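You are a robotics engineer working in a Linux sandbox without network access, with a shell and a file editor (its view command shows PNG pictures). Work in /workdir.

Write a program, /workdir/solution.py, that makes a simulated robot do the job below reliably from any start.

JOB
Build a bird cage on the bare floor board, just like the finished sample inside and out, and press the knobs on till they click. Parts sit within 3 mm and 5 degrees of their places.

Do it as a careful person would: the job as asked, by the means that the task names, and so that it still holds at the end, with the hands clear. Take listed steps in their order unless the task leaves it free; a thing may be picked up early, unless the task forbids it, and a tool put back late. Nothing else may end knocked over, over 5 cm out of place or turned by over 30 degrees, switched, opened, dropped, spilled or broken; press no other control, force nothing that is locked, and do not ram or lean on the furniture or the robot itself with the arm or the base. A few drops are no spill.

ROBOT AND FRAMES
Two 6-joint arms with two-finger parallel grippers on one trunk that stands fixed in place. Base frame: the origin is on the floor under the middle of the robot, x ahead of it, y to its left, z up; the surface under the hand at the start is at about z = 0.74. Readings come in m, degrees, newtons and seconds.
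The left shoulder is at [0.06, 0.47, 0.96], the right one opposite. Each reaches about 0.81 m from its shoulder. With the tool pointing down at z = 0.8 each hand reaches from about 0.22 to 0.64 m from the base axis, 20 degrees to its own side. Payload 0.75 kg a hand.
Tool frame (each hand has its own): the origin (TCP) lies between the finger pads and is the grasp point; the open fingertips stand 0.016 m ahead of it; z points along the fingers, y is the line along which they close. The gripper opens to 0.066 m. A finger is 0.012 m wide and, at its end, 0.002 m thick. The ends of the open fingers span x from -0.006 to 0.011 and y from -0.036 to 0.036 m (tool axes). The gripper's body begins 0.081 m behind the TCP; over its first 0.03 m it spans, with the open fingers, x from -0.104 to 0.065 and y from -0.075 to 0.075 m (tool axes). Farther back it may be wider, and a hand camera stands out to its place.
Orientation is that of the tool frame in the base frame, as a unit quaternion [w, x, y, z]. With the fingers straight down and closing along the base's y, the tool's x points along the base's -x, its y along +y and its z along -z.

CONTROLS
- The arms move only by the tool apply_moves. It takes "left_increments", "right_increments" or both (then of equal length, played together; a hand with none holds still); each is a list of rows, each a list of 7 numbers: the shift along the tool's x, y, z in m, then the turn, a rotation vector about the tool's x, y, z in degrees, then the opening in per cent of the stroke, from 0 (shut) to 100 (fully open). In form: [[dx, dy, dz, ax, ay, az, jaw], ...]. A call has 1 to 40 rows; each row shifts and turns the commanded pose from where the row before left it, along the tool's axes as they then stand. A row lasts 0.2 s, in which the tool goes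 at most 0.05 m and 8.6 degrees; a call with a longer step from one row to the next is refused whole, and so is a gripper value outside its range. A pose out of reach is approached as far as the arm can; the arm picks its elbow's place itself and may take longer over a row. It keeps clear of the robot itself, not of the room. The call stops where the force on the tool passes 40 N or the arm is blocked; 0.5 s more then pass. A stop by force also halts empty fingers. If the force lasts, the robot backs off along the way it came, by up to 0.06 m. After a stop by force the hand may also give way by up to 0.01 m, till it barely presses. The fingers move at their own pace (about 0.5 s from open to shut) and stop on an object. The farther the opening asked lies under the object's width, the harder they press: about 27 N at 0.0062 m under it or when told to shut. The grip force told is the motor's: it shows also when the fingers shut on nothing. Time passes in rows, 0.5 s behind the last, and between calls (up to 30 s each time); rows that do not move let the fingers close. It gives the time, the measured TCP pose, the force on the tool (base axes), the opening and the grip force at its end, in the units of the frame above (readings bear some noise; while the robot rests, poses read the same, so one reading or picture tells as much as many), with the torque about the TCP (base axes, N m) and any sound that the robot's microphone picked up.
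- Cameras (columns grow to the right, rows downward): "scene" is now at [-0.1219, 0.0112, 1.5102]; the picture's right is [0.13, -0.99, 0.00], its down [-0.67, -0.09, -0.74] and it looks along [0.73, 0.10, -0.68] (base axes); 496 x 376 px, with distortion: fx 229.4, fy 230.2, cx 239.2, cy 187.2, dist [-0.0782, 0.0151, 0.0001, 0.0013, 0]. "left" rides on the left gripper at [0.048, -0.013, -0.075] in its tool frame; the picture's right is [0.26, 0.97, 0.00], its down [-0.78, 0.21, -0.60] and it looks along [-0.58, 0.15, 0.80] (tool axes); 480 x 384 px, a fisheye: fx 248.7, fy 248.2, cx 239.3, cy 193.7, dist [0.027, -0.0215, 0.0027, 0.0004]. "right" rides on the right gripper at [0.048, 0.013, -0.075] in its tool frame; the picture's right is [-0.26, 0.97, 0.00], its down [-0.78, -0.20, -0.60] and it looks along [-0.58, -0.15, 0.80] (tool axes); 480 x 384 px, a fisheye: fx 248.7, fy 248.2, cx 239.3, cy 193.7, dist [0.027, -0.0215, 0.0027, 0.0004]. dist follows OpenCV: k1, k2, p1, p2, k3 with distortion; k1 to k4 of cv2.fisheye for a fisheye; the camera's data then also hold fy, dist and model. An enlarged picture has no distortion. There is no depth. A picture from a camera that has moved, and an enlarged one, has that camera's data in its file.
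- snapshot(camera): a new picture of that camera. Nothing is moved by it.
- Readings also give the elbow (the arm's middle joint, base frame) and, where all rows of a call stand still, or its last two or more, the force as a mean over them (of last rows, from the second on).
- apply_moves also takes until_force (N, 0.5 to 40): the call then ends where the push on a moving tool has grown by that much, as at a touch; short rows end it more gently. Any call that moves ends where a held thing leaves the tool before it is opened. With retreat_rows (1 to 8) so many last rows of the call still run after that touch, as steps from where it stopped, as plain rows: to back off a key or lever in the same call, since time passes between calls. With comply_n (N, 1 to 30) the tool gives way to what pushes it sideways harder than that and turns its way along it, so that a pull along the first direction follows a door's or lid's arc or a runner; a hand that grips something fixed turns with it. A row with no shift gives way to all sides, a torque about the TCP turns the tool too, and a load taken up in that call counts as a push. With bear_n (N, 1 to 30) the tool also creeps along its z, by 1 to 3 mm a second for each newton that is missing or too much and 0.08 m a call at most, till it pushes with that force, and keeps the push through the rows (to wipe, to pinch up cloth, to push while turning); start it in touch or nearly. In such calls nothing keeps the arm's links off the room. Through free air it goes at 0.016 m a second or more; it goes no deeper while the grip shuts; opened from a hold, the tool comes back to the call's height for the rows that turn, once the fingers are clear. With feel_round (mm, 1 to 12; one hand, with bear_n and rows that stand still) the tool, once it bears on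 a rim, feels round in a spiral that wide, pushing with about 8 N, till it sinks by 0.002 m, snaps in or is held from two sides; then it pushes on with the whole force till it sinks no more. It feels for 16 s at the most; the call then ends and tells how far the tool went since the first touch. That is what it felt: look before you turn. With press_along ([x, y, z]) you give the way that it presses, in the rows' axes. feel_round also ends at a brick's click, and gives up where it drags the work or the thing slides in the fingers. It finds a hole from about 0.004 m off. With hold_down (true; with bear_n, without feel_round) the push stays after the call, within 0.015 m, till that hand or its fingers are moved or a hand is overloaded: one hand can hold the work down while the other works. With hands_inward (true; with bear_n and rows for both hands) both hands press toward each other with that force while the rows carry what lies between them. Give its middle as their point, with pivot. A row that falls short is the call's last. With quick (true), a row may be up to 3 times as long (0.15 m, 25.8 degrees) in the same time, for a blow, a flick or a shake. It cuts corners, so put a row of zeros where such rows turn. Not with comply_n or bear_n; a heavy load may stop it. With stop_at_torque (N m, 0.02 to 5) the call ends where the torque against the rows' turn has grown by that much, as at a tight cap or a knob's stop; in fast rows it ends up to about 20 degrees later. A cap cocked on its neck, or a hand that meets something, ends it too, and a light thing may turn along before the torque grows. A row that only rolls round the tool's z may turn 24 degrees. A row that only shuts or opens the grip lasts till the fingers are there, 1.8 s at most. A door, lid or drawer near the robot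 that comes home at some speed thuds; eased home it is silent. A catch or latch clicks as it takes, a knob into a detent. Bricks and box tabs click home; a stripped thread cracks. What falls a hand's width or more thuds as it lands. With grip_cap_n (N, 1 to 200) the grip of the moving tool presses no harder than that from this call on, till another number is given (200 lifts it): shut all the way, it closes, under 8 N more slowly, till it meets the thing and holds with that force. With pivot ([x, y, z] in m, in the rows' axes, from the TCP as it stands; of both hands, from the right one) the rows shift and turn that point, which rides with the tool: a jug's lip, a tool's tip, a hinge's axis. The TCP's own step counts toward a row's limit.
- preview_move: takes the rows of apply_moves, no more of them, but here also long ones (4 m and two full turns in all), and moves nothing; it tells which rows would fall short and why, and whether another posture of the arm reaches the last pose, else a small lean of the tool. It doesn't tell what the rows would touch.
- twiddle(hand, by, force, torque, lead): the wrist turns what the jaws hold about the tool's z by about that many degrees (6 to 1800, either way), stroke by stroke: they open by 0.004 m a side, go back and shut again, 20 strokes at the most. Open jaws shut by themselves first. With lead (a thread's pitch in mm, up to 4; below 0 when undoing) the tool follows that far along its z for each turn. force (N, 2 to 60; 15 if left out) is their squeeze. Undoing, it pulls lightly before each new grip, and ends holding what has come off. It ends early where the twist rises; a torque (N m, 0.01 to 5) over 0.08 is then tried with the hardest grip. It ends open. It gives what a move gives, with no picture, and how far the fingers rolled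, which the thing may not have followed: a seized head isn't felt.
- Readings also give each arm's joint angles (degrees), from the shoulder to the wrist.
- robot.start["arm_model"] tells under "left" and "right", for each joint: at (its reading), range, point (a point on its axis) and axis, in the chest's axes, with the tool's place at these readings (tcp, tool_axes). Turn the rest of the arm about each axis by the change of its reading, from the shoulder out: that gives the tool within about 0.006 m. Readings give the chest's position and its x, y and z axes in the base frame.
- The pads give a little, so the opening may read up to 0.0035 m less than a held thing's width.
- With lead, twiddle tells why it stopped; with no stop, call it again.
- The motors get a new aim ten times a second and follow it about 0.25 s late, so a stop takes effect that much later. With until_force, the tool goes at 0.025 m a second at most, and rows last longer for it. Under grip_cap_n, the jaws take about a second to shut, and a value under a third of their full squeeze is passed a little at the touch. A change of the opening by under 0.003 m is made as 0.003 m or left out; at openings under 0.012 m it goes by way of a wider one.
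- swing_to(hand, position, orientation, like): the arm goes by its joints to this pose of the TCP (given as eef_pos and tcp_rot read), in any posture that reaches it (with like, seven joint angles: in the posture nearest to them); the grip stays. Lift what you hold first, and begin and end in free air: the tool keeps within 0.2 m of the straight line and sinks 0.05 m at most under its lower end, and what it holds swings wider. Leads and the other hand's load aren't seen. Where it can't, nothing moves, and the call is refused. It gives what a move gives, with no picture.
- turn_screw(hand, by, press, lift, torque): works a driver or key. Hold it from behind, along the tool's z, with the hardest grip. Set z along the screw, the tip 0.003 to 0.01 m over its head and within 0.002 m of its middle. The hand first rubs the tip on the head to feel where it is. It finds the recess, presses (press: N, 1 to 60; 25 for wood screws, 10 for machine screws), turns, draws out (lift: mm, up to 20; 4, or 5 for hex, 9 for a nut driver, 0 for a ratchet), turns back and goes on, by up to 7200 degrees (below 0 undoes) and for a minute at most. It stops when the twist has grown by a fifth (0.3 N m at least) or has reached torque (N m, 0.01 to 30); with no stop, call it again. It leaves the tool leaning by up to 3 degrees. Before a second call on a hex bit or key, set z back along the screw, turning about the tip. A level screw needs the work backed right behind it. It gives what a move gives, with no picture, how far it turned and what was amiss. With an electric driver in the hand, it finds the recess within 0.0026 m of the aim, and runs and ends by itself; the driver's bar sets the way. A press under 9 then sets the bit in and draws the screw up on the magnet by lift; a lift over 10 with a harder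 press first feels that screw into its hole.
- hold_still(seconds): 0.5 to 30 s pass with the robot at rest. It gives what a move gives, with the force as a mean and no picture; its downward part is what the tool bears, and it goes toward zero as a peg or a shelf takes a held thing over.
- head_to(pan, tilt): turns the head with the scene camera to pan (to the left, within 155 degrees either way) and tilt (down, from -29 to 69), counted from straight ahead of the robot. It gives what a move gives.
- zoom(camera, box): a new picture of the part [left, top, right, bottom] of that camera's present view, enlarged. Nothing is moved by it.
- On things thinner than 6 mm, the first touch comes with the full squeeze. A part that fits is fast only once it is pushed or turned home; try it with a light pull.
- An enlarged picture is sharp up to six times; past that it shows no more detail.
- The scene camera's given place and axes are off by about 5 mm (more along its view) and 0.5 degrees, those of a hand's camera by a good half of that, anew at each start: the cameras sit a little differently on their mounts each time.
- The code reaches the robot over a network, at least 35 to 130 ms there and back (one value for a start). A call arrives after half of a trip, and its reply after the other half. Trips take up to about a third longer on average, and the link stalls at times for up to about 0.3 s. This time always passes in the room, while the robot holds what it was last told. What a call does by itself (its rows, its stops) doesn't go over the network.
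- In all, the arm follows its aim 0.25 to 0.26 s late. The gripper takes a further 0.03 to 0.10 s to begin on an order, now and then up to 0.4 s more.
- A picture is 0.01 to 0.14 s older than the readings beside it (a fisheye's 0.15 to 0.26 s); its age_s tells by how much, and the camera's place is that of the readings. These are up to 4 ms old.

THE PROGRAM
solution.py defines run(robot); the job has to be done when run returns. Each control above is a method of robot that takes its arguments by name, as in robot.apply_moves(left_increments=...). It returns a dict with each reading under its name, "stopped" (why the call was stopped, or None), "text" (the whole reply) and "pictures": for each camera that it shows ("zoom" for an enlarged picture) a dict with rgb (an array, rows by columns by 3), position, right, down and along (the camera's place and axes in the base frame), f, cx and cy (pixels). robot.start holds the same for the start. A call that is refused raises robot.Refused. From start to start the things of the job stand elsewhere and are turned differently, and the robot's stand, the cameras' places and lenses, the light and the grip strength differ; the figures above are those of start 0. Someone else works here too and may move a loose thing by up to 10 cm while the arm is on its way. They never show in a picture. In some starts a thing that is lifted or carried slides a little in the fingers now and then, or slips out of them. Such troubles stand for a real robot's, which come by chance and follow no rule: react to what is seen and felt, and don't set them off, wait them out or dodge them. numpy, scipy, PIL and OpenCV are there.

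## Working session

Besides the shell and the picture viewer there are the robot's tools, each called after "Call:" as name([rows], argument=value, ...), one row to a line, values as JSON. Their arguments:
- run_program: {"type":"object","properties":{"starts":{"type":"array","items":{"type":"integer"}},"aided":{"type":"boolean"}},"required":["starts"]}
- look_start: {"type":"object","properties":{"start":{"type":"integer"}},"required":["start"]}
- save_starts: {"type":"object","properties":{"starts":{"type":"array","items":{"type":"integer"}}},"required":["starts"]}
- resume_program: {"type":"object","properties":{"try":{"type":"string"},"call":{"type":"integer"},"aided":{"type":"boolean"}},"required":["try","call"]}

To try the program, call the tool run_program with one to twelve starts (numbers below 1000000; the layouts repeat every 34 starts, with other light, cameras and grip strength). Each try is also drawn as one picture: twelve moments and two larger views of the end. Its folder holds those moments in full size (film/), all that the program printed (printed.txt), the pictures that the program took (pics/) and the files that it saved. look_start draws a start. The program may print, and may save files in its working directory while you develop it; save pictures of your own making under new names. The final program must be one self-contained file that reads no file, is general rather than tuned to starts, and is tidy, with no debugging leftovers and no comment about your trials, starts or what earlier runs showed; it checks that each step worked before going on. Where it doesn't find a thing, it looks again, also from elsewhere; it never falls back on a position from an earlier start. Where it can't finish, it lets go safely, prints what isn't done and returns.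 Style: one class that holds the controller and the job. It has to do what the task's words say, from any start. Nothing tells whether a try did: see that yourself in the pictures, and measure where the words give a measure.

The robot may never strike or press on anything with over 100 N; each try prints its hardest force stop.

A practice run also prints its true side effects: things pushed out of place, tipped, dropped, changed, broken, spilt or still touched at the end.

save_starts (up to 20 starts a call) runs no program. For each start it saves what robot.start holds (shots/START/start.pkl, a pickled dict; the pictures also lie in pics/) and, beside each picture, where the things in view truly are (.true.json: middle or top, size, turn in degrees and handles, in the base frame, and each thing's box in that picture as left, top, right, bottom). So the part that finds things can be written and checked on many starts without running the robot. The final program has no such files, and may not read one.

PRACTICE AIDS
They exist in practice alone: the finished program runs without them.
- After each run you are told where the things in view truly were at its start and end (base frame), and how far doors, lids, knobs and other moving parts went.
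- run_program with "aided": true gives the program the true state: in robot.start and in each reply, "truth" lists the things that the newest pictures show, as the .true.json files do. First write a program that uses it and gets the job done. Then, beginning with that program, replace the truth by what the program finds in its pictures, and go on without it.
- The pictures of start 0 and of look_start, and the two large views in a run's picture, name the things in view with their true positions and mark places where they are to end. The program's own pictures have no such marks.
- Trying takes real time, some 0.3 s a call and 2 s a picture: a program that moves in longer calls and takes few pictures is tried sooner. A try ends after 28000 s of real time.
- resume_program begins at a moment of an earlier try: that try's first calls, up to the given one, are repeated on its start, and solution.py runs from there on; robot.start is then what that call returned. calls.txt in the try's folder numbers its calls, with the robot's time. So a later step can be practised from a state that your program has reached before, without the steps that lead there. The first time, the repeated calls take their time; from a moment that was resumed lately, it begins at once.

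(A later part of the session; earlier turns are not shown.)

```bash
cd /workdir && cat src/f_look.py
```

```text
    # ------------------------------------------------------------ looking

    def scenery(self):
        return self.things + self.arms[0].body + self.arms[1].body

    @staticmethod
    def view_of(camera, lens):
        view = SimpleNamespace(lens=lens, camera=camera, rgb=lens["rgb"].astype(np.float32))
        tint = colour_cast(view) if len(camera.tints) < 9 else None
        if tint is not None:
            camera.tints.append(tint)
            camera.tint = np.median(camera.tints, 0)
        return view

    def picture(self, camera, points=None, margin=0.02):
        """A new view, enlarged round the points where that gains something."""
        whole = SimpleNamespace(lens=camera.lens, camera=camera)
        size, half = np.array(camera.lens["rgb"].shape[1::-1]), np.inf
        if points is not None:
            uv = np.clip(pixels(whole, points), 0, size)
            spare = margin * camera.lens["f"] / length(np.mean(points, 0) - world(camera)[:3, 3])
            half = max(np.ptp(uv, axis=0).max() / 2 + spare, 40)
        if half < 135:
            middle = np.clip((uv.min(0) + uv.max(0)) / 2, half, size - half)
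            box = np.r_[middle - half, middle + half].astype(int).tolist()
            lens = self.call("zoom", camera=camera.name, box=box)["pictures"]["zoom"]
        else:
            lens = self.call("snapshot", camera=camera.name)["pictures"][camera.name]
        for arm in self.arms:
            if arm.camera is camera:
                self.refine_joints(arm, lens_pose(lens) @ inv(arm.bracket), 0.02)
        return self.view_of(camera, lens)

    def shows(self, camera, points, but=()):
        """Which of the points a camera sees, through the given things if need be."""
        whole = SimpleNamespace(lens=camera.lens, camera=camera, rgb=camera.lens["rgb"])
        eye = world(camera)[:3, 3]
        depth = cast([thing for thing in self.scenery() if thing not in but], eye, unit(points - eye)).depth
        return in_picture(whole, points, 15) & (depth > length(points - eye) - 0.012)

    def match(self, views, targets, least=0.42):
        """Fit the targets to the views; the belief stays as it was unless the first of them matches well."""
        memory = remember(self.belief)
        result = fit(self.belief, views, self.scenery(), targets)
        result.good = result.match[targets[0].name] > least and result.strain < 7
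        if not result.good:
            recall(self.belief, memory)
        return result

    def best_of(self, group, poses, views, place, turn, least=0.42):
        """Try poses for the first of a group of things, each with so much doubt, and keep the one that fits best."""
        lead, best = group[0], None
        loosen(self.belief, lead, 0, 0)
        memory = remember(self.belief)
        for T in poses:
            put(lead, T)
            loosen(self.belief, lead, place, turn, afresh=True)
            result = fit(self.belief, views, self.scenery(), group)
            counts = np.array([result.count[thing.name] for thing in group])
            worth = counts @ [result.match[thing.name] for thing in group] / (counts.sum() + 8)
            if worth > least:
                least, best = worth, remember(self.belief)
            recall(self.belief, memory)
        if best:
            recall(self.belief, best)
        return least if best else 0

    def viewpoints(self, arm, points, distance, preference=None, but=(), keep_off=None):
        """Joint angles, the best first, from which the hand's camera sees the points well."""
        count, middle = 3000, points.mean(0)
        turns = (about(2, self.chance.uniform(-180, 180, count)) @ about(1, self.chance.uniform(110, 175, count))
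                 @ about(2, self.chance.uniform(-180, 180, count)))
        ways, ranges = turns[:, :3, 2].copy(), distance * self.chance.uniform(1, 1.5, count)
        eyes = middle - ways * ranges[:, None]
        tools = turns @ about(1, 20) @ about(0, -5 * arm.side)
        tools[:, :3, 3] = eyes - tools[:, :3, :3] @ arm.camera.local[:3, 3]
        joints = self.joints_for(arm, tools)[:, 0]
        cost = awkwardness(joints) + 0.7 * length((joints - arm.joints) * JOINT_SWEEP) + 2 * ranges / distance
        cost = np.nan_to_num(cost + (preference(ways, joints) if preference else 0), nan=np.inf, posinf=np.inf)
        order = [k for k in np.argsort(cost)[:500] if np.isfinite(cost[k])]
        obstacles = self.obstacles(arm)
        if keep_off is not None:
            obstacles = [np.concatenate(pair) for pair in zip(obstacles, keep_off)]
        order = np.array(order, int)[self.loaded_gaps(arm, joints[order], obstacles) > 0.03][:40] if order else []
        if not len(order):
            return []
        blockers = [thing for thing in self.things + self.other(arm).body if thing not in but]
        for k in order:
            depth = cast(blockers, eyes[k], unit(points - eyes[k])).depth
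            cost[k] += 5 * np.mean(depth < length(points - eyes[k]) - 0.012)
        return joints[order[np.argsort(cost[order])]]

    def go_to_see(self, arm, points, distance=0.2, **wishes):
        for joints in self.viewpoints(arm, points, distance, **wishes)[:3]:
            if self.route(arm, joints) is not None:
                self.travel(arm, joints)
                return True
        return False

    # ------------------------------------------------------------ finding the things

    def missing(self):
        return [thing for thing in self.kit if thing.parent is None and thing not in self.things]

    def forget(self, lead):
        self.things = [thing for thing in self.things if not rides_on(thing, lead)]

    def find(self, lead, views):
        """Look for a thing that rests on the table, with those that ride on it."""
        group, others = self.group_of(lead), self.scenery()
        small = np.ptp(corners(group), axis=0).max() < 0.08
        self.things += group
        loosen(self.belief, lead, 0, 0)
        memory = remember(self.belief)
        for view in views:
            poses = likely_poses(view, unexplained(view, others), group, RESTS[lead.kind], WORK_AREA, self.chance)
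            if lead.kind == "knob":
                poses = [spun for T in poses for spun in knob_turns(T, 45)]
            if self.best_of(group, poses, [view], *(((3, 3, 0), (0, 0, 20)) if small else ((7, 7, 0), (0, 0, 4)))):
                found = world(lead).copy()
                recall(self.belief, memory)
                put(lead, found)
                loosen(self.belief, lead, (4, 4, 0) if small else (8, 8, 0), (0, 0, 15 if small else 2), afresh=True)
                if self.match([self.picture(view.camera, corners(group))], group, 0.5).good:
                    return
        self.forget(lead)

    def table_view(self, low, high):
        spots = np.array([(x, y, TABLE_Z) for x in (0.22, 0.88) for y in (low, high)])
        return self.picture(self.head, spots, 0)

    def table_views(self):
        return [self.table_view(y - 0.2, y + 0.2) for y in (0.0, -0.36, 0.36)]

    def misplaced(self, views):
        """The things on the table that don't show where they are believed to be."""
        out = []
        for lead in self.kit:
            if lead.parent is None and lead in self.things and lead is not self.sample:
                memory = remember(self.belief)
                loosen(self.belief, lead, (1, 1, 0), (0, 0, 0.5))
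                result = fit(self.belief, views, self.scenery(), [lead])
                recall(self.belief, memory)
                if result.count[lead.name] > 9 and result.match[lead.name] < 0.35:
                    out.append(lead)
        return out

    def review(self):
        """Check that all things are where they are believed to be, and look for those that aren't."""
        if not self.missing() and not self.misplaced(self.table_views()):
            return
        for arm in self.arms:
            self.park(arm)
        views = self.table_views()
        for lead in self.misplaced(views):
            self.forget(lead)
        whole = self.table_view(-0.5, 0.55)
        for lead in self.missing():
            self.find(lead, views if lead.kind in ("knob", "cup") else [whole] + views)

    def search(self):
        """Look for the missing things with the hands' cameras, at the spots that the head doesn't see."""
        spots = np.array([(x, y, TABLE_Z + 0.01) for x in np.arange(0.27, 0.75, 0.025) for y in np.arange(-0.6, 0.6, 0.025)])
        spots = spots[least_gaps(np.array([[pose(spot)] for spot in spots]), np.zeros((1, 3)), boxes_of(self.things)) > 0.008]
        spots = spots[~self.shows(self.head, spots)]
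        while len(spots) and self.missing():
            near = length(spots[:, None] - spots) < 0.09
            patch = near[near.sum(1).argmax()]
            arm = self.arms[int(spots[patch, 1].mean() < 0)]
            if self.go_to_see(arm, spots[patch], 0.22):
                view = self.picture(arm.camera)
                for lead in self.missing():
                    self.find(lead, [view])
                patch |= self.shows(arm.camera, spots) & (length(spots - world(arm.camera)[:3, 3]) < 0.35)
            spots = spots[~patch]

    def look_round(self):
        """Place the hands' cameras by the fingers that they see, and turn the head to the table."""
        for arm in self.arms:
            self.match([self.view_of(arm.camera, arm.camera.lens)], arm.fingers)
            loosen(self.belief, arm.camera, (0.15, 0.15, 0.6), 0, world(arm.tool))
            self.swing(arm, self.parking(arm))
        self.call("head_to", pan=0, tilt=48)
        lens = self.call("snapshot", camera="scene")["pictures"]["scene"]
        self.head = self.new_camera("scene", lens)
        loosen(self.belief, self.head, (5, 5, 8), 0.5, world(self.head))
        self.edge = table_edge(self.view_of(self.head, lens))

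    def calibrate(self, arm):
        """Find the joints' errors from views of the known things, taken in postures that differ much."""
        def sameness(_, joints):
            visited = [self.parking(arm)] + arm.visited
            return -np.minimum(length((joints[:, None] - visited) * (2, 1, 1, 1, 1, 0.5)).min(1), 90) / 30

        while len(arm.visited) < 4:
            if not self.go_to_see(arm, corners([self.board]), 0.28, preference=sameness):
                raise RuntimeError(f"the {arm.name} hand gets no view of the board")
            targets = [thing for thing in self.kit if thing in self.things and thing.kind != "knob"]
            if not self.match([self.picture(arm.camera)], targets).good:
                raise RuntimeError("the board isn't where it was")
            arm.visited.append(arm.joints)
        self.park(arm)

    def seat(self, part, holder, T):
        """Take it that the part sits in its holder at this pose, but for its play."""
        part.parent = holder
        put(part, T)
        place, turn = PLAY[part.kind.split()[-1]]
        loosen(self.belief, part, place, turn, T, afresh=True)
        if holder.kind == "wall rack":
            loosen(self.belief, part, (2, 0, 0), (2, 0, 0), T)

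    def views_of(self, points, but=(), margin=0.02):
        """Views from all cameras that have a fair share of the points in sight."""
        views = []
        for camera in [self.head] + [arm.camera for arm in self.arms]:
            seen = self.shows(camera, points, but)
            if seen.mean() > 0.25 and (camera is self.head or length(world(camera)[:3, 3] - points.mean(0)) < 0.42):
                views.append(self.picture(camera, points[seen], margin))
        return views
```

```bash
cd /workdir && cat src/g_plan.py
```

```text
    # ------------------------------------------------------------ choosing grips and spots

    def stances(self, arm, places, grips, rise):
        """How awkward each grip is at each place, and the joints: backed off, at the place, half risen and risen."""
        tools = places[:, None] @ grips
        joints = self.joints_for(arm, np.stack([tools @ shift(z=-BACK_OFF), tools, shift(z=rise / 2) @ tools,
                                                shift(z=rise) @ tools], 2))
        cost = awkwardness(joints).max(-2)
        cost[np.abs(np.diff(joints, axis=-3)).max((-3, -1)) > 50] = np.inf
        return cost.min(-1), np.take_along_axis(joints, cost.argmin(-1)[..., None, None, None], -2)[..., 0, :]

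    def tightness(self, arm, joints, width, opening, obstacles):
        """A cost for each stance that grows as the arm comes near to things."""
        if not len(joints):
            return np.zeros(0)
        way = np.concatenate([joints, (joints[:, :2] + joints[:, 1:3]) / 2], 1)
        widths = np.tile([opening, opening, width, width, opening, width], len(way))
        gaps = self.gaps(arm, way.reshape(-1, 6), obstacles, widths, 0.018).reshape(len(way), -1)
        gaps = np.minimum(gaps.min(1), gaps[:, 0] / 2)
        return np.where(gaps > 0.0012, (np.maximum(0.009 - gaps, 0) / 0.005) ** 2, np.inf)

    def takes(self, arm, part, how, but=()):
        """The cost of taking a part where it is by each grip, and the stances."""
        (cost,), (joints,) = self.stances(arm, world(part)[None], how.tools, how.lift)
        able, obstacles = np.isfinite(cost), self.obstacles(arm, [part, *but], other_arm=False)
        cost[able] += how.costs[able] + self.tightness(arm, joints[able], how.width, how.opening, obstacles)
        return cost, joints

    def offers(self, part, how):
        """For each arm that can take a part, or already holds it, the grips with their costs and stances."""
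        for arm in self.arms:
            if arm.held is part:
                return [(arm, inv(part.local)[None], np.zeros(1), arm.joints[None])]
        found = [(arm, *self.takes(arm, part, how)) for arm in self.arms]
        return [(arm, how.tools[np.isfinite(cost)], cost[np.isfinite(cost)], joints[np.isfinite(cost), 0])
                for arm, cost, joints in found if np.isfinite(cost).any()]

    def plan(self, part, how, offers, goals, rise, extra=0.0, but=None):
        """The best of the offered grips to take a part to one of the goals, each of which may cost extra."""
        best = SimpleNamespace(cost=np.inf, part=part)
        for arm, grips, taking, take in offers if len(goals) else ():
            obstacles = self.obstacles(arm, [part, but], other_arm=False)
            putting, put_down = self.stances(arm, goals, grips, rise)
            total = putting + taking + np.reshape(extra, (-1, 1))
            order = np.argsort(total, axis=None)[:min(np.isfinite(total).sum(), 1500)]
            for first in range(0, len(order), 20):
                goal, grip = np.unravel_index(order[first:first + 20], total.shape)
                if total[goal[0], grip[0]] > best.cost:
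                    break
                cost = total[goal, grip] + self.tightness(arm, put_down[goal, grip], how.width, how.width + 0.01, obstacles)
                k = cost.argmin()
                if cost[k] < best.cost:
                    best = SimpleNamespace(cost=cost[k], arm=arm, part=part, how=how, grip=grips[grip[k]],
                                           goal=goals[goal[k]], start=world(part).copy(), place=None,
                                           take=take[grip[k]], hover=put_down[goal[k], grip[k], 3])
        return best

    @staticmethod
    def goals(place, board):
        """The poses that look the same as a part in its place, on a board with the given pose."""
        return board @ place.local @ about(2, np.arange(0, 360, place.symmetry))

    def plans_for(self, part, places):
        """A plan to take the part to each of the places."""
        how, plans = HANDLING[part.kind], []
        offers = self.offers(part, how)
        for place in places:
            goals = self.goals(place, world(self.board))[:None if place.kind == part.kind else 0]
            # A wall may be let go a little early, so that the fingers stay clear of the pegs.
            plans.append(cheapest(self.plan(part, how, offers, shift(z=z) @ goals, how.depth + HOVER - z, z / 0.02, place.part)
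                                  for z in ((0, 0.012, 0.024) if "wall" in part.kind else (0,))))
            plans[-1].place = place
        return plans

    def share_out(self, parts, places):
        """The plans that bring the parts to the places at the least cost, and that cost."""
        plans = [self.plans_for(part, places) for part in parts]
        cost = np.reshape([min(plan.cost, 20) + 99 * (plan.part.kind != plan.place.kind) for row in plans for plan in row],
                          (len(parts), len(places)))
        pairs = linear_sum_assignment(cost)
        return [plans[i][j] for i, j in zip(*pairs)], cost[pairs].sum()

    @staticmethod
    @contextmanager
    def supposing(moves):
        """Suppose for a while that parts have gone to other poses."""
        before = [(part, part.local) for part, _ in moves]
        for part, T in moves:
            put(part, T)
        yield
        for part, local in before:
            part.local = local

    def first_of(self, parts, places):
        """The plan to go on with: the one after which the rest is easiest."""
        def outlook(plan):
            with self.supposing([(plan.part, plan.goal)]):
                return 1.2 * plan.cost + self.share_out([part for part in parts if part is not plan.part],
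                                                        [place for place in places if place is not plan.place])[1]

        plans = self.share_out(parts, places)[0]
        return min([plan for plan in plans if np.isfinite(plan.cost)], key=outlook, default=plans[0])

    def placing(self, arm, place, boards):
        """How awkward each grip is at a place, for each pose of the board."""
        how = HANDLING[place.kind]
        goals = np.array([self.goals(place, board)[::max(1, 45 // place.symmetry)] for board in boards])
        cost = self.stances(arm, goals.reshape(-1, 4, 4), how.tools, how.depth + HOVER)[0]
        return cost.reshape(*goals.shape[:2], -1).min(1)

    def onward(self, kind, spots, board):
        """How awkward it is to take a part from each of the spots to a place, on a board with the given pose."""
        how, cost = HANDLING[kind], np.full(len(spots), 12.0)
        for arm in self.arms if len(spots) else ():
            placing = np.min([self.placing(arm, place, [board])[0] for place in self.places
                              if place.kind == kind and not place.part], 0) + how.costs
            cost = np.minimum(cost, (self.stances(arm, spots, how.tools, how.lift)[0] + placing).min(1))
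        return cost

    @staticmethod
    def room(thing, poses, obstacles):
        """The gap between a thing in each pose and some boxes."""
        return least_gaps(poses[:, None] @ thing.shape.middles, thing.shape.halves, obstacles, False, 0.12)

    def on_table(self, poses, points):
        """How far inside the table's front edge the points lie, at the least, for each pose."""
        spots = poses @ np.c_[points, np.ones(len(points))].T
        return (spots[:, 0] - self.edge(spots[:, 1])).min(1)

    def plan_aside(self, part, way=()):
        """A plan to lay a part on a free spot, out of the way of the cage, from where it can go to its place."""
        how = HANDLING.get("lying " + part.kind, HANDLING[part.kind])
        spots = np.array([flat(*spot, 0, yaw) for *spot, yaw in
                          self.chance.uniform((0.27, -0.52, 0), (0.68, 0.55, 360), (2500, 3))]) @ RESTS[part.kind]
        spots[:100, :2, 3] = world(part)[:2, 3]
        room = self.room(part, spots, boxes_of([thing for thing in self.things if thing is not part]))
        room = np.minimum(room, self.room(part, spots, swept(self.board, [self.site])) - 0.04)
        room = np.minimum(room, self.room(part, spots, way)) if len(way) else room
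        inside = self.on_table(spots, corners([frame("", kind=part.kind)]))
        good = np.flatnonzero((room > 0.018) & (inside > 0.02))[:300]
        extra = (self.onward(part.kind, spots[good], self.site) + (np.maximum(0.08 - room[good], 0) / 0.04) ** 2
                 + np.maximum(0.05 - inside[good], 0) / 0.03 + 2 * length(spots[good, :2, 3] - world(part)[:2, 3]))
        best = np.argsort(extra)[:60]
        return self.plan(part, how, self.offers(part, how), spots[good[best]], how.lift, extra[best])

    def hemmed_in(self):
        """The knobs that can't be taken well once the cage stands."""
        parts, places = [sorted((thing for thing in group if thing.kind != "knob"), key=lambda thing: thing.kind)
                         for group in (self.parts, self.places)]
        with self.supposing([(part, world(place)) for part, place in zip(parts, places)]):
            return [knob for knob in self.loose_and_small() if knob.kind == "knob"
                    and self.room(knob, world(knob)[None], boxes_of([self.board]))[0] < 0.11
                    and min(self.takes(arm, knob, HANDLING["lying knob"])[0].min() for arm in self.arms) > 2]

    def loose_and_small(self):
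        return [part for part in self.parts if part in self.things and part.parent is None and part.kind in ("knob", "cup")]

    def sweep(self, thing, goal):
        """Poses along which a thing can be dragged to a goal, the small things in that way, and a cost."""
        small, start = self.loose_and_small(), world(thing)
        large = boxes_of([other for other in self.things if other not in small and not rides_on(other, thing)])
        twist, count = difference(goal, start), 40
        vias = twist * self.chance.uniform(0, 1, (count, 2))[:, [0, 0, 0, 1, 1, 1]]
        vias[:, :2] += self.chance.normal(0, 0.03, (count, 2))
        vias[0] = twist / 2
        paths = np.array([[nudged(start, t) for t in np.vstack([np.linspace(0, via, 9), np.linspace(via, twist, 9)[1:]])]
                          for via in vias])
        poses = paths.reshape(-1, 4, 4)
        room = self.room(thing, poses, large).reshape(count, -1)
        hits = np.array([self.room(thing, poses, boxes_of([other])).reshape(count, -1)[:, 1:].min(1) < 0.01 for other in small])
        cost = (np.maximum(np.minimum(room[:, 0] - 0.002, 0.012) - room.min(1), 0) / 0.003 + np.sum(hits, 0)
                + 3 * (length(vias[:, :2]) + length(vias[:, :2] - twist[:2])))
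        k = cost.argmin()
        return SimpleNamespace(path=paths[k], cost=cost[k], in_way=[other for other, hit in zip(small, hits) if hit[k]])

    def best_site(self, thing, poses, cost):
        """Of the poses with their costs, the best one to drag a thing to."""
        cost = cost + 0.6 * sum(self.room(thing, poses, boxes_of([other])) < 0.01 for other in self.loose_and_small())
        return poses[min(np.argsort(cost)[:8], key=lambda k: cost[k] + 0.5 * self.sweep(thing, poses[k]).cost)]

    def free_sites(self, thing, poses, feet):
        """Those of the poses in which a thing is clear of the other large things, with its feet on the table."""
        small = self.loose_and_small()
        large = boxes_of([other for other in self.things if other not in small and not rides_on(other, thing)])
        poses = poses[(self.room(thing, poses, large) > 0.02) & (self.on_table(poses, feet) > 0.006)]
        if not len(poses):
            raise RuntimeError(f"there is no room for the {thing.name} within reach")
        return poses

    def building_site(self):
        """A pose of the board in which the arms reach all its places."""
        boards = np.array([flat(x, y, 0, yaw) @ RESTS["board"] for x in np.arange(0.36, 0.5, 0.02)
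                           for y in np.arange(-0.1, 0.19, 0.025) for yaw in range(0, 360, 15)])
        boards = self.free_sites(self.board, boards, np.array([(x, y, 0) for x, y in SOCKETS]) * MM)
        boards = boards[np.argsort(boards[:, 0, 3] + 0.3 * np.abs(boards[:, 1, 3] - 0.04))[:260]]
        cost = 0.6 * length(rotvec(boards @ inv(world(self.board))))
        for kind in sorted({place.kind for place in self.places}):
            how, parts = HANDLING[kind], [part for part in self.parts if part.kind == kind and part in self.things]
            # Taking a part is counted no dearer than laying it aside first.
            taking = [np.min([how.costs + 4] + [self.takes(arm, part, how, self.parts)[0] for part in parts], 0)
                      for arm in self.arms]
            for place in self.places:
                if place.kind == kind and kind != "cup":
                    cost += np.minimum(15, np.min([(self.placing(arm, place, boards) + grips).min(1)
                                                   for arm, grips in zip(self.arms, taking)], 0))
        return self.best_site(self.board, boards, cost)

    def rack_site(self, part):
        """A pose of its rack from which a part can go to its place; the nearer to the rack's own, the better."""
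        rack, spread = part.parent, np.array([0.04, 0.04, 0, 0, 0, 15 * DEG])
        racks = np.array([nudged(world(rack), twist) for twist in self.chance.standard_normal((400, 6)) * spread])
        racks = self.free_sites(rack, racks, corners([frame("", kind=rack.kind)]) * 0.7)
        away = np.array([self.displacement(T, rack.home) for T in racks])
        return self.best_site(rack, racks, self.onward(part.kind, racks @ part.local, world(self.board)) + away + (away > 1))

    @staticmethod
    def displacement(T, home):
        """How far a rack stands from its own pose; up to 1, it may be left so."""
        off = difference(T, home)
        return max(length(off[:3]) / 0.03, length(off[3:]) / (15 * DEG))

    def plan_pull(self, thing, path):
        """The arm and grip that drag a thing best, and farthest, along a path."""
        best = SimpleNamespace(cost=np.inf)
        for arm, how in itertools.product(self.arms, [how for name, how in HANDLING.items() if name.endswith(thing.kind)]):
            awkward, joints = self.stances(arm, path, how.tools, how.lift)
            awkward[1:][np.abs(np.diff(joints[:, :, 1], axis=0)).max(-1) > 30] = np.inf
            cost = np.maximum.accumulate(awkward) + how.costs + np.linspace(10, 0, len(path))[:, None]
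            cost[:2] = np.inf
            obstacles = self.obstacles(arm, self.group_of(thing), other_arm=False)
            taking = self.takes(arm, thing, how)[0]
            for grip in np.argsort(cost.min(0) + taking)[:25]:
                able = np.isfinite(np.maximum.accumulate(awkward[:, grip]))
                tight = np.full(len(path), np.inf)
                tight[able] = self.tightness(arm, joints[able, grip], how.width, how.width, obstacles)
                total = cost[:, grip] + np.maximum.accumulate(tight) + taking[grip]
                if total.min() < best.cost:
                    best = SimpleNamespace(cost=total.min(), arm=arm, part=thing, how=how, grip=how.tools[grip],
                                           start=path[0], take=joints[0, grip, 0], path=path[1:total.argmin() + 1])
        return best
```

```bash
cd /workdir && cat src/h_job.py src/z_dev.py src/run_dev.py
```

```text
    # ------------------------------------------------------------ taking and putting down

    def confirm(self, thing):
        """Look at a thing that should be about where it is believed to be, and at what it stands with."""
        lead = thing.parent or thing
        group = [thing] + [other for other in self.group_of(lead) if other is not thing and other in self.things]
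        loosen(self.belief, lead, (1.5, 1.5, 0), (0, 0, 5 if lead.kind == "knob" else 0.5))
        views = self.views_of(samples(thing), [thing], 0.03)
        if lead.kind == "knob":
            good = self.best_of([thing], knob_turns(world(thing), 45), views, (4, 4, 0), (0, 0, 15), 0.55)
        else:
            good = self.match(views, group).good
        if not good:
            if thing is lead:
                self.forget(thing)
            raise RuntimeError(f"the {thing.name} isn't where it was")

    def reach(self, plan):
        """Bring the fingers round a thing, after a last look at it."""
        arm, part = plan.arm, plan.part
        self.park(self.other(arm))
        self.set_jaws(arm, plan.how.opening, plan.how.squeeze)
        self.travel(arm, plan.take)
        self.confirm(part)
        moved = difference(world(part) @ plan.grip, plan.start @ plan.grip)
        if length(moved[:3]) > 0.012 or length(moved[3:]) > 20 * DEG:
            raise RuntimeError(f"the {part.name} has moved")
        grip = world(part) @ plan.grip
        self.slide(arm, grip @ shift(z=-0.6 * BACK_OFF), grip)
        if not self.settle(arm, grip, [PINCH], 0.0012) and length(difference(world(arm.tool), grip)[:3]) > 0.004:
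            raise RuntimeError(f"the fingers don't get round the {part.name}")

    def settle(self, arm, tool, points, tolerance, tries=3):
        """Correct the arm until points of the tool's frame are where they would be with the tool at this pose."""
        for attempt in range(tries + 1):
            if np.abs(apply(world(arm.tool), points) - apply(tool, points)).max() < tolerance:
                return True
            if attempt < tries:
                self.slide(arm, tool, pace=0.1)
        return False

    def take(self, plan):
        """Grip a part and lift it, unless it is held already."""
        arm, part, how = plan.arm, plan.part, plan.how
        if arm.held is part:
            return
        self.reach(plan)
        self.set_jaws(arm, 0)
        if not -0.007 < arm.width - how.width < 0.006 or arm.width < 0.001:
            raise RuntimeError(f"the fingers missed the {part.name}")
        attach(part, arm.tool)
        arm.held = part
        for place in self.places:
            place.part = None if place.part is part else place.part
        if how is HANDLING[part.kind]:
            # The pads square the part up and centre it between them.
            off = difference(pose(-PINCH) @ part.local @ plan.grip @ pose(PINCH), np.eye(4)) * (1, 0, 1, 0, 1, 0)
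            part.local = pose(PINCH + off[:3], rot(off[3:])) @ pose(-PINCH) @ inv(plan.grip)
        self.slacken(arm, 3, afresh=True)
        self.slide(arm, shift(z=how.lift) @ world(arm.tool), pace=0.25, touching=True)

    def slacken(self, arm, scale, afresh=False):
        """Allow for the held part to have slid and turned between the pads."""
        T = world(arm.tool)
        loosen(self.belief, arm.held, scale * np.array((0.5, 0.15, 0.5)), scale * np.array((0.25, 0.8, 0.25)), T, afresh,
               apply(T, PINCH))

    def sight(self, arm, patches, slack=1.0):
        """See the held part anew together with the cage, round each patch of points."""
        part, cage = arm.held, self.group_of(self.board)
        views = [view for points in patches for view in self.views_of(points, [part, *cage])]
        for scale in (slack, 10):
            memory = remember(self.belief)
            self.slacken(arm, scale)
            if self.match(views, [part, *cage], 0.35).good:
                return
            recall(self.belief, memory)
        raise RuntimeError(f"the {part.name} isn't seen in the fingers")

    @staticmethod
    def tool_for(arm, T):
        """The tool's pose that brings the held part to this one."""
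        return T @ inv(arm.held.local)

    def let_go(self, arm, width):
        """Open the fingers a little and back off along them."""
        if arm.held:
            attach(arm.held, None)
            arm.held = None
        self.set_jaws(arm, width)
        self.slide(arm, world(arm.tool) @ shift(z=-BACK_OFF), touching=True)

    def lay_aside(self, plan):
        arm, part = plan.arm, plan.part
        self.take(plan)
        self.travel(arm, plan.hover)
        goal = plan.goal @ plan.grip
        self.slide(arm, shift(z=0.008) @ goal, shift(z=0.0005) @ goal, pace=0.25, touching=True)
        self.let_go(arm, plan.how.opening)
        T = world(part)
        yaw = heading(T[:, 2] if part.kind == "knob" else T[:, 0])
        put(part, flat(*centre(part)[:2], 0, yaw) @ RESTS[part.kind])
        loosen(self.belief, part, (3, 3, 0), (0, 0, 4), afresh=True)
        self.confirm(part)

    # ------------------------------------------------------------ dragging

    def pull(self, plan):
        """Drag the board or a rack along the plan's path."""
        arm, thing = plan.arm, plan.part
        self.reach(plan)
        self.set_jaws(arm, plan.how.width + 0.008 if plan.how.opening < plan.how.width else 0)
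        grip = inv(world(thing)) @ world(arm.tool)
        self.slide(arm, *(plan.path @ grip), pace=0.4, touching=True)
        T, pivot = world(arm.tool) @ inv(grip), world(arm.tool)[:3, 3]
        put(thing, flat(*T[:2, 3], 0, heading(T[:, 0])) @ RESTS[thing.kind])
        self.let_go(arm, plan.how.opening)
        slips = pose(pivot) @ about(2, np.arange(-40, 41, 10)) @ pose(-pivot) @ world(thing)
        if not self.best_of(self.group_of(thing), slips, self.views_of(samples(thing), [thing], 0.04), (5, 5, 0), (0, 0, 4)):
            self.forget(thing)

    def drag(self, thing, goal):
        """Lay a thing that is in the way aside, or else pull the board or a rack toward a goal."""
        sweep = self.sweep(thing, goal)
        plan = cheapest(self.plan_aside(part, swept(thing, sweep.path)) for part in sweep.in_way)
        if np.isfinite(plan.cost):
            return self.lay_aside(plan)
        plan = self.plan_pull(thing, sweep.path)
        if not np.isfinite(plan.cost):
            raise RuntimeError(f"the {thing.name} can't be dragged within reach")
        return self.pull(plan)

    # ------------------------------------------------------------ fitting the parts

    def watch(self, arm, points, depth):
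        """Bring the other hand's camera to where it sees the points from the side, clear of the arm's way."""
        way = [swept(part, [shift(z=-depth - HOVER) @ world(part) @ shift(z=z) for z in (0, -BACK_OFF)])
               for part in arm.body[-3:]]

        def aslant(ways, _):
            return 2 * np.abs(ways[:, 0]) + 4 * np.abs(ways[:, 2] + 0.55)

        self.go_to_see(self.other(arm), points, preference=aslant, but=[arm.held, self.board],
                       keep_off=[np.concatenate(boxes) for boxes in zip(*way)])

    def fit_part(self, plan):
        """Take a part and put it in its place on the board."""
        arm, part, place, depth = plan.arm, plan.part, plan.place, plan.how.depth
        seated = inv(world(self.board)) @ plan.goal
        early = seated[2, 3] - place.local[2, 3]
        seated[2, 3] -= early
        self.take(plan)
        self.travel(arm, plan.hover)
        mouth = samples(part, shift(z=depth) @ world(self.board) @ seated)
        mouth = mouth[mouth[:, 2] < mouth[:, 2].min() + 0.03]
        self.watch(arm, mouth, depth)
        loosen(self.belief, self.board, (0.7, 0.7, 0), (0, 0, 0.3))
        self.sight(arm, [np.vstack([mouth, samples(part)])])
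        if "wall" in part.kind:
            self.thread_wall(arm, seated, early)
        else:
            self.plug(arm, seated, depth, mouth)
        if part.kind == "knob":
            self.press(arm)
        self.let_go(arm, plan.how.width + 0.01)
        self.seat(part, self.board, world(self.board) @ seated)
        place.part = part
        self.confirm(part)

    def plug(self, arm, seated, depth, mouth):
        """Lower the held part into its socket or onto its pegs, from just above and with a look before and after."""
        part = arm.held
        tips = apply(inv(world(arm.tool)), mouth + UP * HOVER)

        def tool_at(height):
            return self.tool_for(arm, shift(z=height) @ world(self.board) @ seated)

        for _ in range(6):
            self.slide(arm, tool_at(depth + 0.004), pace=0.2)
            self.sight(arm, [np.vstack([mouth, samples(part)])], 0.3)
            self.settle(arm, tool_at(depth + 0.003), tips, 0.0008)
            self.slide(arm, tool_at(0), pace=0.12, touching=True)
            loosen(self.belief, self.board, (0.5, 0.5, 0), (0, 0, 0.2))
            self.sight(arm, [np.vstack([mouth, samples(part)])], 2)
            off = inv(world(self.board) @ seated) @ world(part)
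            print("   plug off", off[:3, 3] / MM, rotvec(off) / DEG, "tool", difference(world(arm.tool), tool_at(0))[:3] / MM)
            if off[2, 3] < depth - 0.006 and length(off[:2, 3]) < 0.003:
                return
        raise RuntimeError(f"the {part.name} doesn't go in")

    def thread_wall(self, arm, seated, early):
        """Bring the held wall into the grooves of its two posts, one corner after the other, and lower it."""
        wall = arm.held
        half = wall.shape.halves[0, 0]
        feet = np.array([(-half, 0, 0), (half, 0, 0)])
        posts = [min((place.part for place in self.places if place.kind == "post"),
                     key=lambda post: length(post.local[:3, 3] - foot)) for foot in apply(seated, feet)]

        def grooves():
            """Where the wall's lower corners go into the posts' tops."""
            out = []
            for post, inward in zip(posts, (seated[:3, 0], -seated[:3, 0])):
                side = np.rint(post.local[:3, :3].T @ inward)
                out.append(apply(world(post), (7 * side + UP * POST_HEIGHT) * MM))
            return np.array(out)

        def tool_at(heights, along, across=(0, 0)):
            """In mm: the corners' heights over the posts, the shift along the wall, and each corner's shift across."""
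            ends = grooves()
            ends += MM * (np.outer(heights, UP) + np.outer(across, unit(np.cross(UP, ends[1] - ends[0]))))
            way = unit(ends[1] - ends[0])
            side = unit(np.cross(UP, way))
            axes = np.array([way, side, np.cross(way, side)]).T
            return self.tool_for(arm, pose(ends.mean(0) + along * MM * way, axes))

        def look(slack):
            for post in posts:
                loosen(self.belief, post, (0.1, 0.1, 0), (0.05, 0.05, 0.3))
            self.sight(arm, [end + CUBE * 0.008 for end in grooves()], slack)
            print("   corners", ((apply(world(wall), feet) - grooves()) @ (world(self.board) @ seated)[:3, :3]).ravel() / MM)
            return (apply(world(wall), feet) - grooves())[:, 2] / MM

        entered = 0
        for miss in (0, 0, 0, 0.6, -0.6, 0, 1.2, -1.2, 0.6, -0.6, 1.8, -1.8):
            heights, along, across = (((3, 11), 1.2, (miss, 0)), ((-5, 3), -1.0, (0, miss)))[entered]
            self.slide(arm, tool_at(heights, along, across), pace=0.1, touching=bool(entered))
            look(0.3)
            self.settle(arm, tool_at(heights, along, across), apply(wall.local, feet), 0.0005, 2)
            self.slide(arm, tool_at(np.subtract(heights, 8), along, across), pace=0.08, touching=True)
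            entered = int(np.sum(np.cumprod(look(1.5) < -2)))
            if entered == 2:
                break
        else:
            raise RuntimeError(f"the {wall.name} doesn't go into its grooves")
        self.slide(arm, tool_at((-20, -20), 0), pace=0.1, touching=True)
        self.slide(arm, self.tool_for(arm, shift(z=early) @ world(self.board) @ seated), pace=0.25, touching=True)

    def press(self, arm):
        """Push down on the knob, harder each time, until it clicks."""
        here = self.tool_for(arm, world(arm.held))
        for force in (15, 28):
            reply = self.slide(arm, here, pace=0.1, force=-force * UP, touching=True)
            print("   press", force, reply.text[-300:])
            if "click" in reply.text:
                break
        self.slide(arm, world(arm.tool), pace=0.1, touching=True)

    # ------------------------------------------------------------ the job

    def next_step(self):
        """Do the next thing that is to be done."""
        held = [arm.held for arm in self.arms if arm.held]
        if self.board not in self.things:
            raise RuntimeError("the board isn't found")
        for arm in self.arms:
            if len(arm.visited) < 4:
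                return self.calibrate(arm)
        if self.site is None:
            self.search()
            self.site = self.building_site()
            for rack in self.racks:
                rack.home = world(rack).copy()
        if not any(place.part for place in self.places) and not held:
            off = difference(self.site, world(self.board))
            if length(off[:3]) > 0.008 or length(off[3:]) > 4 * DEG:
                return self.drag(self.board, self.site)
            plan = cheapest(self.plan_aside(knob) for knob in self.hemmed_in())
            if np.isfinite(plan.cost):
                return self.lay_aside(plan)
        for rack in self.racks:
            if len(self.group_of(rack)) == 1 and self.displacement(world(rack), rack.home) > 1.2 and not held:
                return self.drag(rack, rack.home)
        places = next(filter(None, ([place for place in self.places if place.kind in stage and not place.part]
                                    for stage in STAGES)))
        parts = held or [part for part in self.parts if part in self.things and part.parent is not self.board
                         and any(place.kind == part.kind for place in places)]
        if not parts:
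            self.search()
            raise RuntimeError(f"no {places[0].kind} is found")
        plan = self.first_of(parts, places)
        if plan.cost > 3 and plan.part.kind in RESTS:
            aside = self.plan_aside(plan.part)
            if aside.cost < plan.cost + 1:
                with self.supposing([(plan.part, aside.goal)]):
                    later = cheapest(self.plans_for(plan.part, places)).cost
                if later + 2 < plan.cost:
                    return self.lay_aside(aside)
        if plan.cost > 6 and not held:
            # A part that one arm has placed may be moved on by the other one.
            relay = cheapest(self.plans_for(place.part, [plan.place])[0] for place in self.places
                             if place.part and place.kind == plan.place.kind and place.kind != "knob"
                             and self.plans_for(plan.part, [place])[0].cost + 3 < plan.cost)
            if relay.cost + 3 < plan.cost:
                return self.fit_part(relay)
        if plan.cost > 9 and plan.part.parent in self.racks and "wall" in plan.part.kind:
            return self.drag(plan.part.parent, self.rack_site(plan.part))
        if not np.isfinite(plan.cost):
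            raise RuntimeError(f"the {plan.part.name} can't be brought to its place")
        return self.fit_part(plan)

    def recover(self):
        for arm in self.arms:
            if not arm.held and not self.parked(arm):
                self.park(arm)

    def build(self, afresh=True):
        if afresh:
            self.look_round()
        for _ in range(60):
            if all(place.part for place in self.places):
                break
            try:
                self.review()
                self.next_step()
            except RuntimeError as trouble:
                print(trouble)
                self.recover()
        for arm in self.arms:
            self.park(arm)



import pickle, time, io, base64, zlib, sys
np.set_printoptions(precision=2, suppress=True, linewidth=200)
_fit = fit
LOG = []
VERBOSE = [True]
def short(n): return n.replace(' of the ', '/').replace(' rack', 'R').replace('sample', 'S')
def overlay(view, things, targets, scale=1.5):
    im = cv2.resize(view.lens['rgb'], None, fx=scale, fy=scale, interpolation=cv2.INTER_CUBIC)
    m = edge_marks(view, things, targets, most=1500)
    if m:
        find_edges(m, 4); ok = ((m.score > .1) & (np.abs(m.place) < 1.3)).any(1)
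        for p, o in zip(m.uv, ok):
            c = (p + .5) * scale - .5
            cv2.circle(im, (int(c[0] * 16), int(c[1] * 16)), 12, (0, 255, 255) if o else (255, 0, 255), -1, cv2.LINE_AA, 4)
    return im
class Dev(CageBuilder):
    n = 0; calls = 0
    def call(self, control, **a):
        r = super().call(control, **a); self.calls += 1; self.now = r.get('time_s', 0) or getattr(self, 'now', 0)
        for l in r['text'].splitlines():
            if 'sound' in l or 'heard' in l or 'left the' in l: print('  TEXT', self.calls, l)
        if r.get('stopped'): print('  STOP', self.calls, control, r['stopped'])
        return r
    def note(self, tag, views, targets, text):
        self.n += 1
        print(f'  [{self.n}@{self.calls}] {tag}', '+'.join(v.camera.name for v in views), text)
        ims = [overlay(v, self.scenery(), targets) for v in views]; H = max(i.shape[0] for i in ims)
        cv2.imwrite(f'v{self.n:03d}.jpg', np.hstack([np.pad(i, ((0, H - i.shape[0]), (0, 0), (0, 0))) for i in ims])[..., ::-1], [1, 88])
    def match(self, views, targets, *a, **k):
        before = world(targets[0]).copy(); t = time.process_time()
        r = super().match(views, targets, *a, **k)
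        d = difference(world(targets[0]), before)
        self.note('match', views, targets, ('ok ' if r.good else 'BAD ') + ' '.join(f'{short(x.name)}:{r.match[x.name]:.2f}/{r.count[x.name]}' for x in targets[:3]) + f' all {r.overall:.2f} strain {r.strain:.1f} moved {d[:3]/MM} {d[3:]/DEG} {time.process_time()-t:.1f}s')
        return r
    def best_of(self, group, poses, views, *a, **k):
        t = time.process_time(); r = super().best_of(group, poses, views, *a, **k)
        self.note('best_of', views, group, f'{short(group[0].name)} n={len(poses)} worth {r:.2f} at {centre(group[0])/MM} {heading(world(group[0])[:,0]):.0f} {time.process_time()-t:.1f}s')
        return r
    def report(self):
        for a in self.arms: print(a.name, 'offsets', self.offsets(a), 'mount', difference(a.camera.local, a.bracket)[:3] / MM, 'lag', a.lag[:, 2])
    def dump(self, name):
        r, self.robot = self.robot, None
        for c in [self.head] + [a.camera for a in self.arms]: c.lens = dict(c.lens, rgb=np.zeros_like(c.lens['rgb']))
        pickle.dump(self.__dict__, open(name, 'wb')); self.robot = r
    fails = 0
    def review(self):
        self.dump(f'ck{self.calls:03d}.pkl'); self.steps -= 1
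        if self.steps < 0: raise KeyboardInterrupt
        super().review()
    def recover(self, *a, **k):
        self.fails += 1; self.dump(f'fail{self.calls:03d}.pkl')
        if self.fails > MAXFAIL: raise KeyboardInterrupt
        super().recover(*a, **k)
    def say(self, what, plan):
        g = world(plan.part) @ plan.grip
        print(f'== @{self.calls} t={self.now:.0f} {what} {short(plan.part.name)} {plan.arm.name} cost {plan.cost:.1f} tilt {np.arccos(-g[2,2])/DEG:.0f}', f'width {plan.how.width/MM:.0f} to {plan.path[-1][:2,3]/MM} {heading(plan.path[-1][:,0]):.0f}' if what == 'pull' else f'to {plan.goal[:3,3]/MM}')
    def fit_part(self, plan): self.say('fit', plan); super().fit_part(plan)
    def lay_aside(self, plan): self.say('aside', plan); super().lay_aside(plan)
    def pull(self, plan): self.say('pull', plan); super().pull(plan)
    def set_jaws(self, arm, width, *a, **k):
        r = super().set_jaws(arm, width, *a, **k)
        if width == 0 or abs(arm.width - width) > .003: print(f'   jaws @{self.calls} {width/MM:.0f} -> {arm.width/MM:.1f}')
        return r
MAXFAIL = 2
def run(robot):
    if CK:
        d = Dev.__new__(Dev); d.__dict__.update(pickle.loads(zlib.decompress(base64.b64decode(CK)))); d.robot = robot
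        for t in d.kit + d.places + d.scenery(): t.shape = SHAPES.get(t.kind)
        d.read(robot.start)
    else: d = Dev(robot)
    d.steps = STEPS
    try: d.build(not CK)
    except KeyboardInterrupt: pass
    d.dump('end.pkl'); print('\n' * 1500)
```

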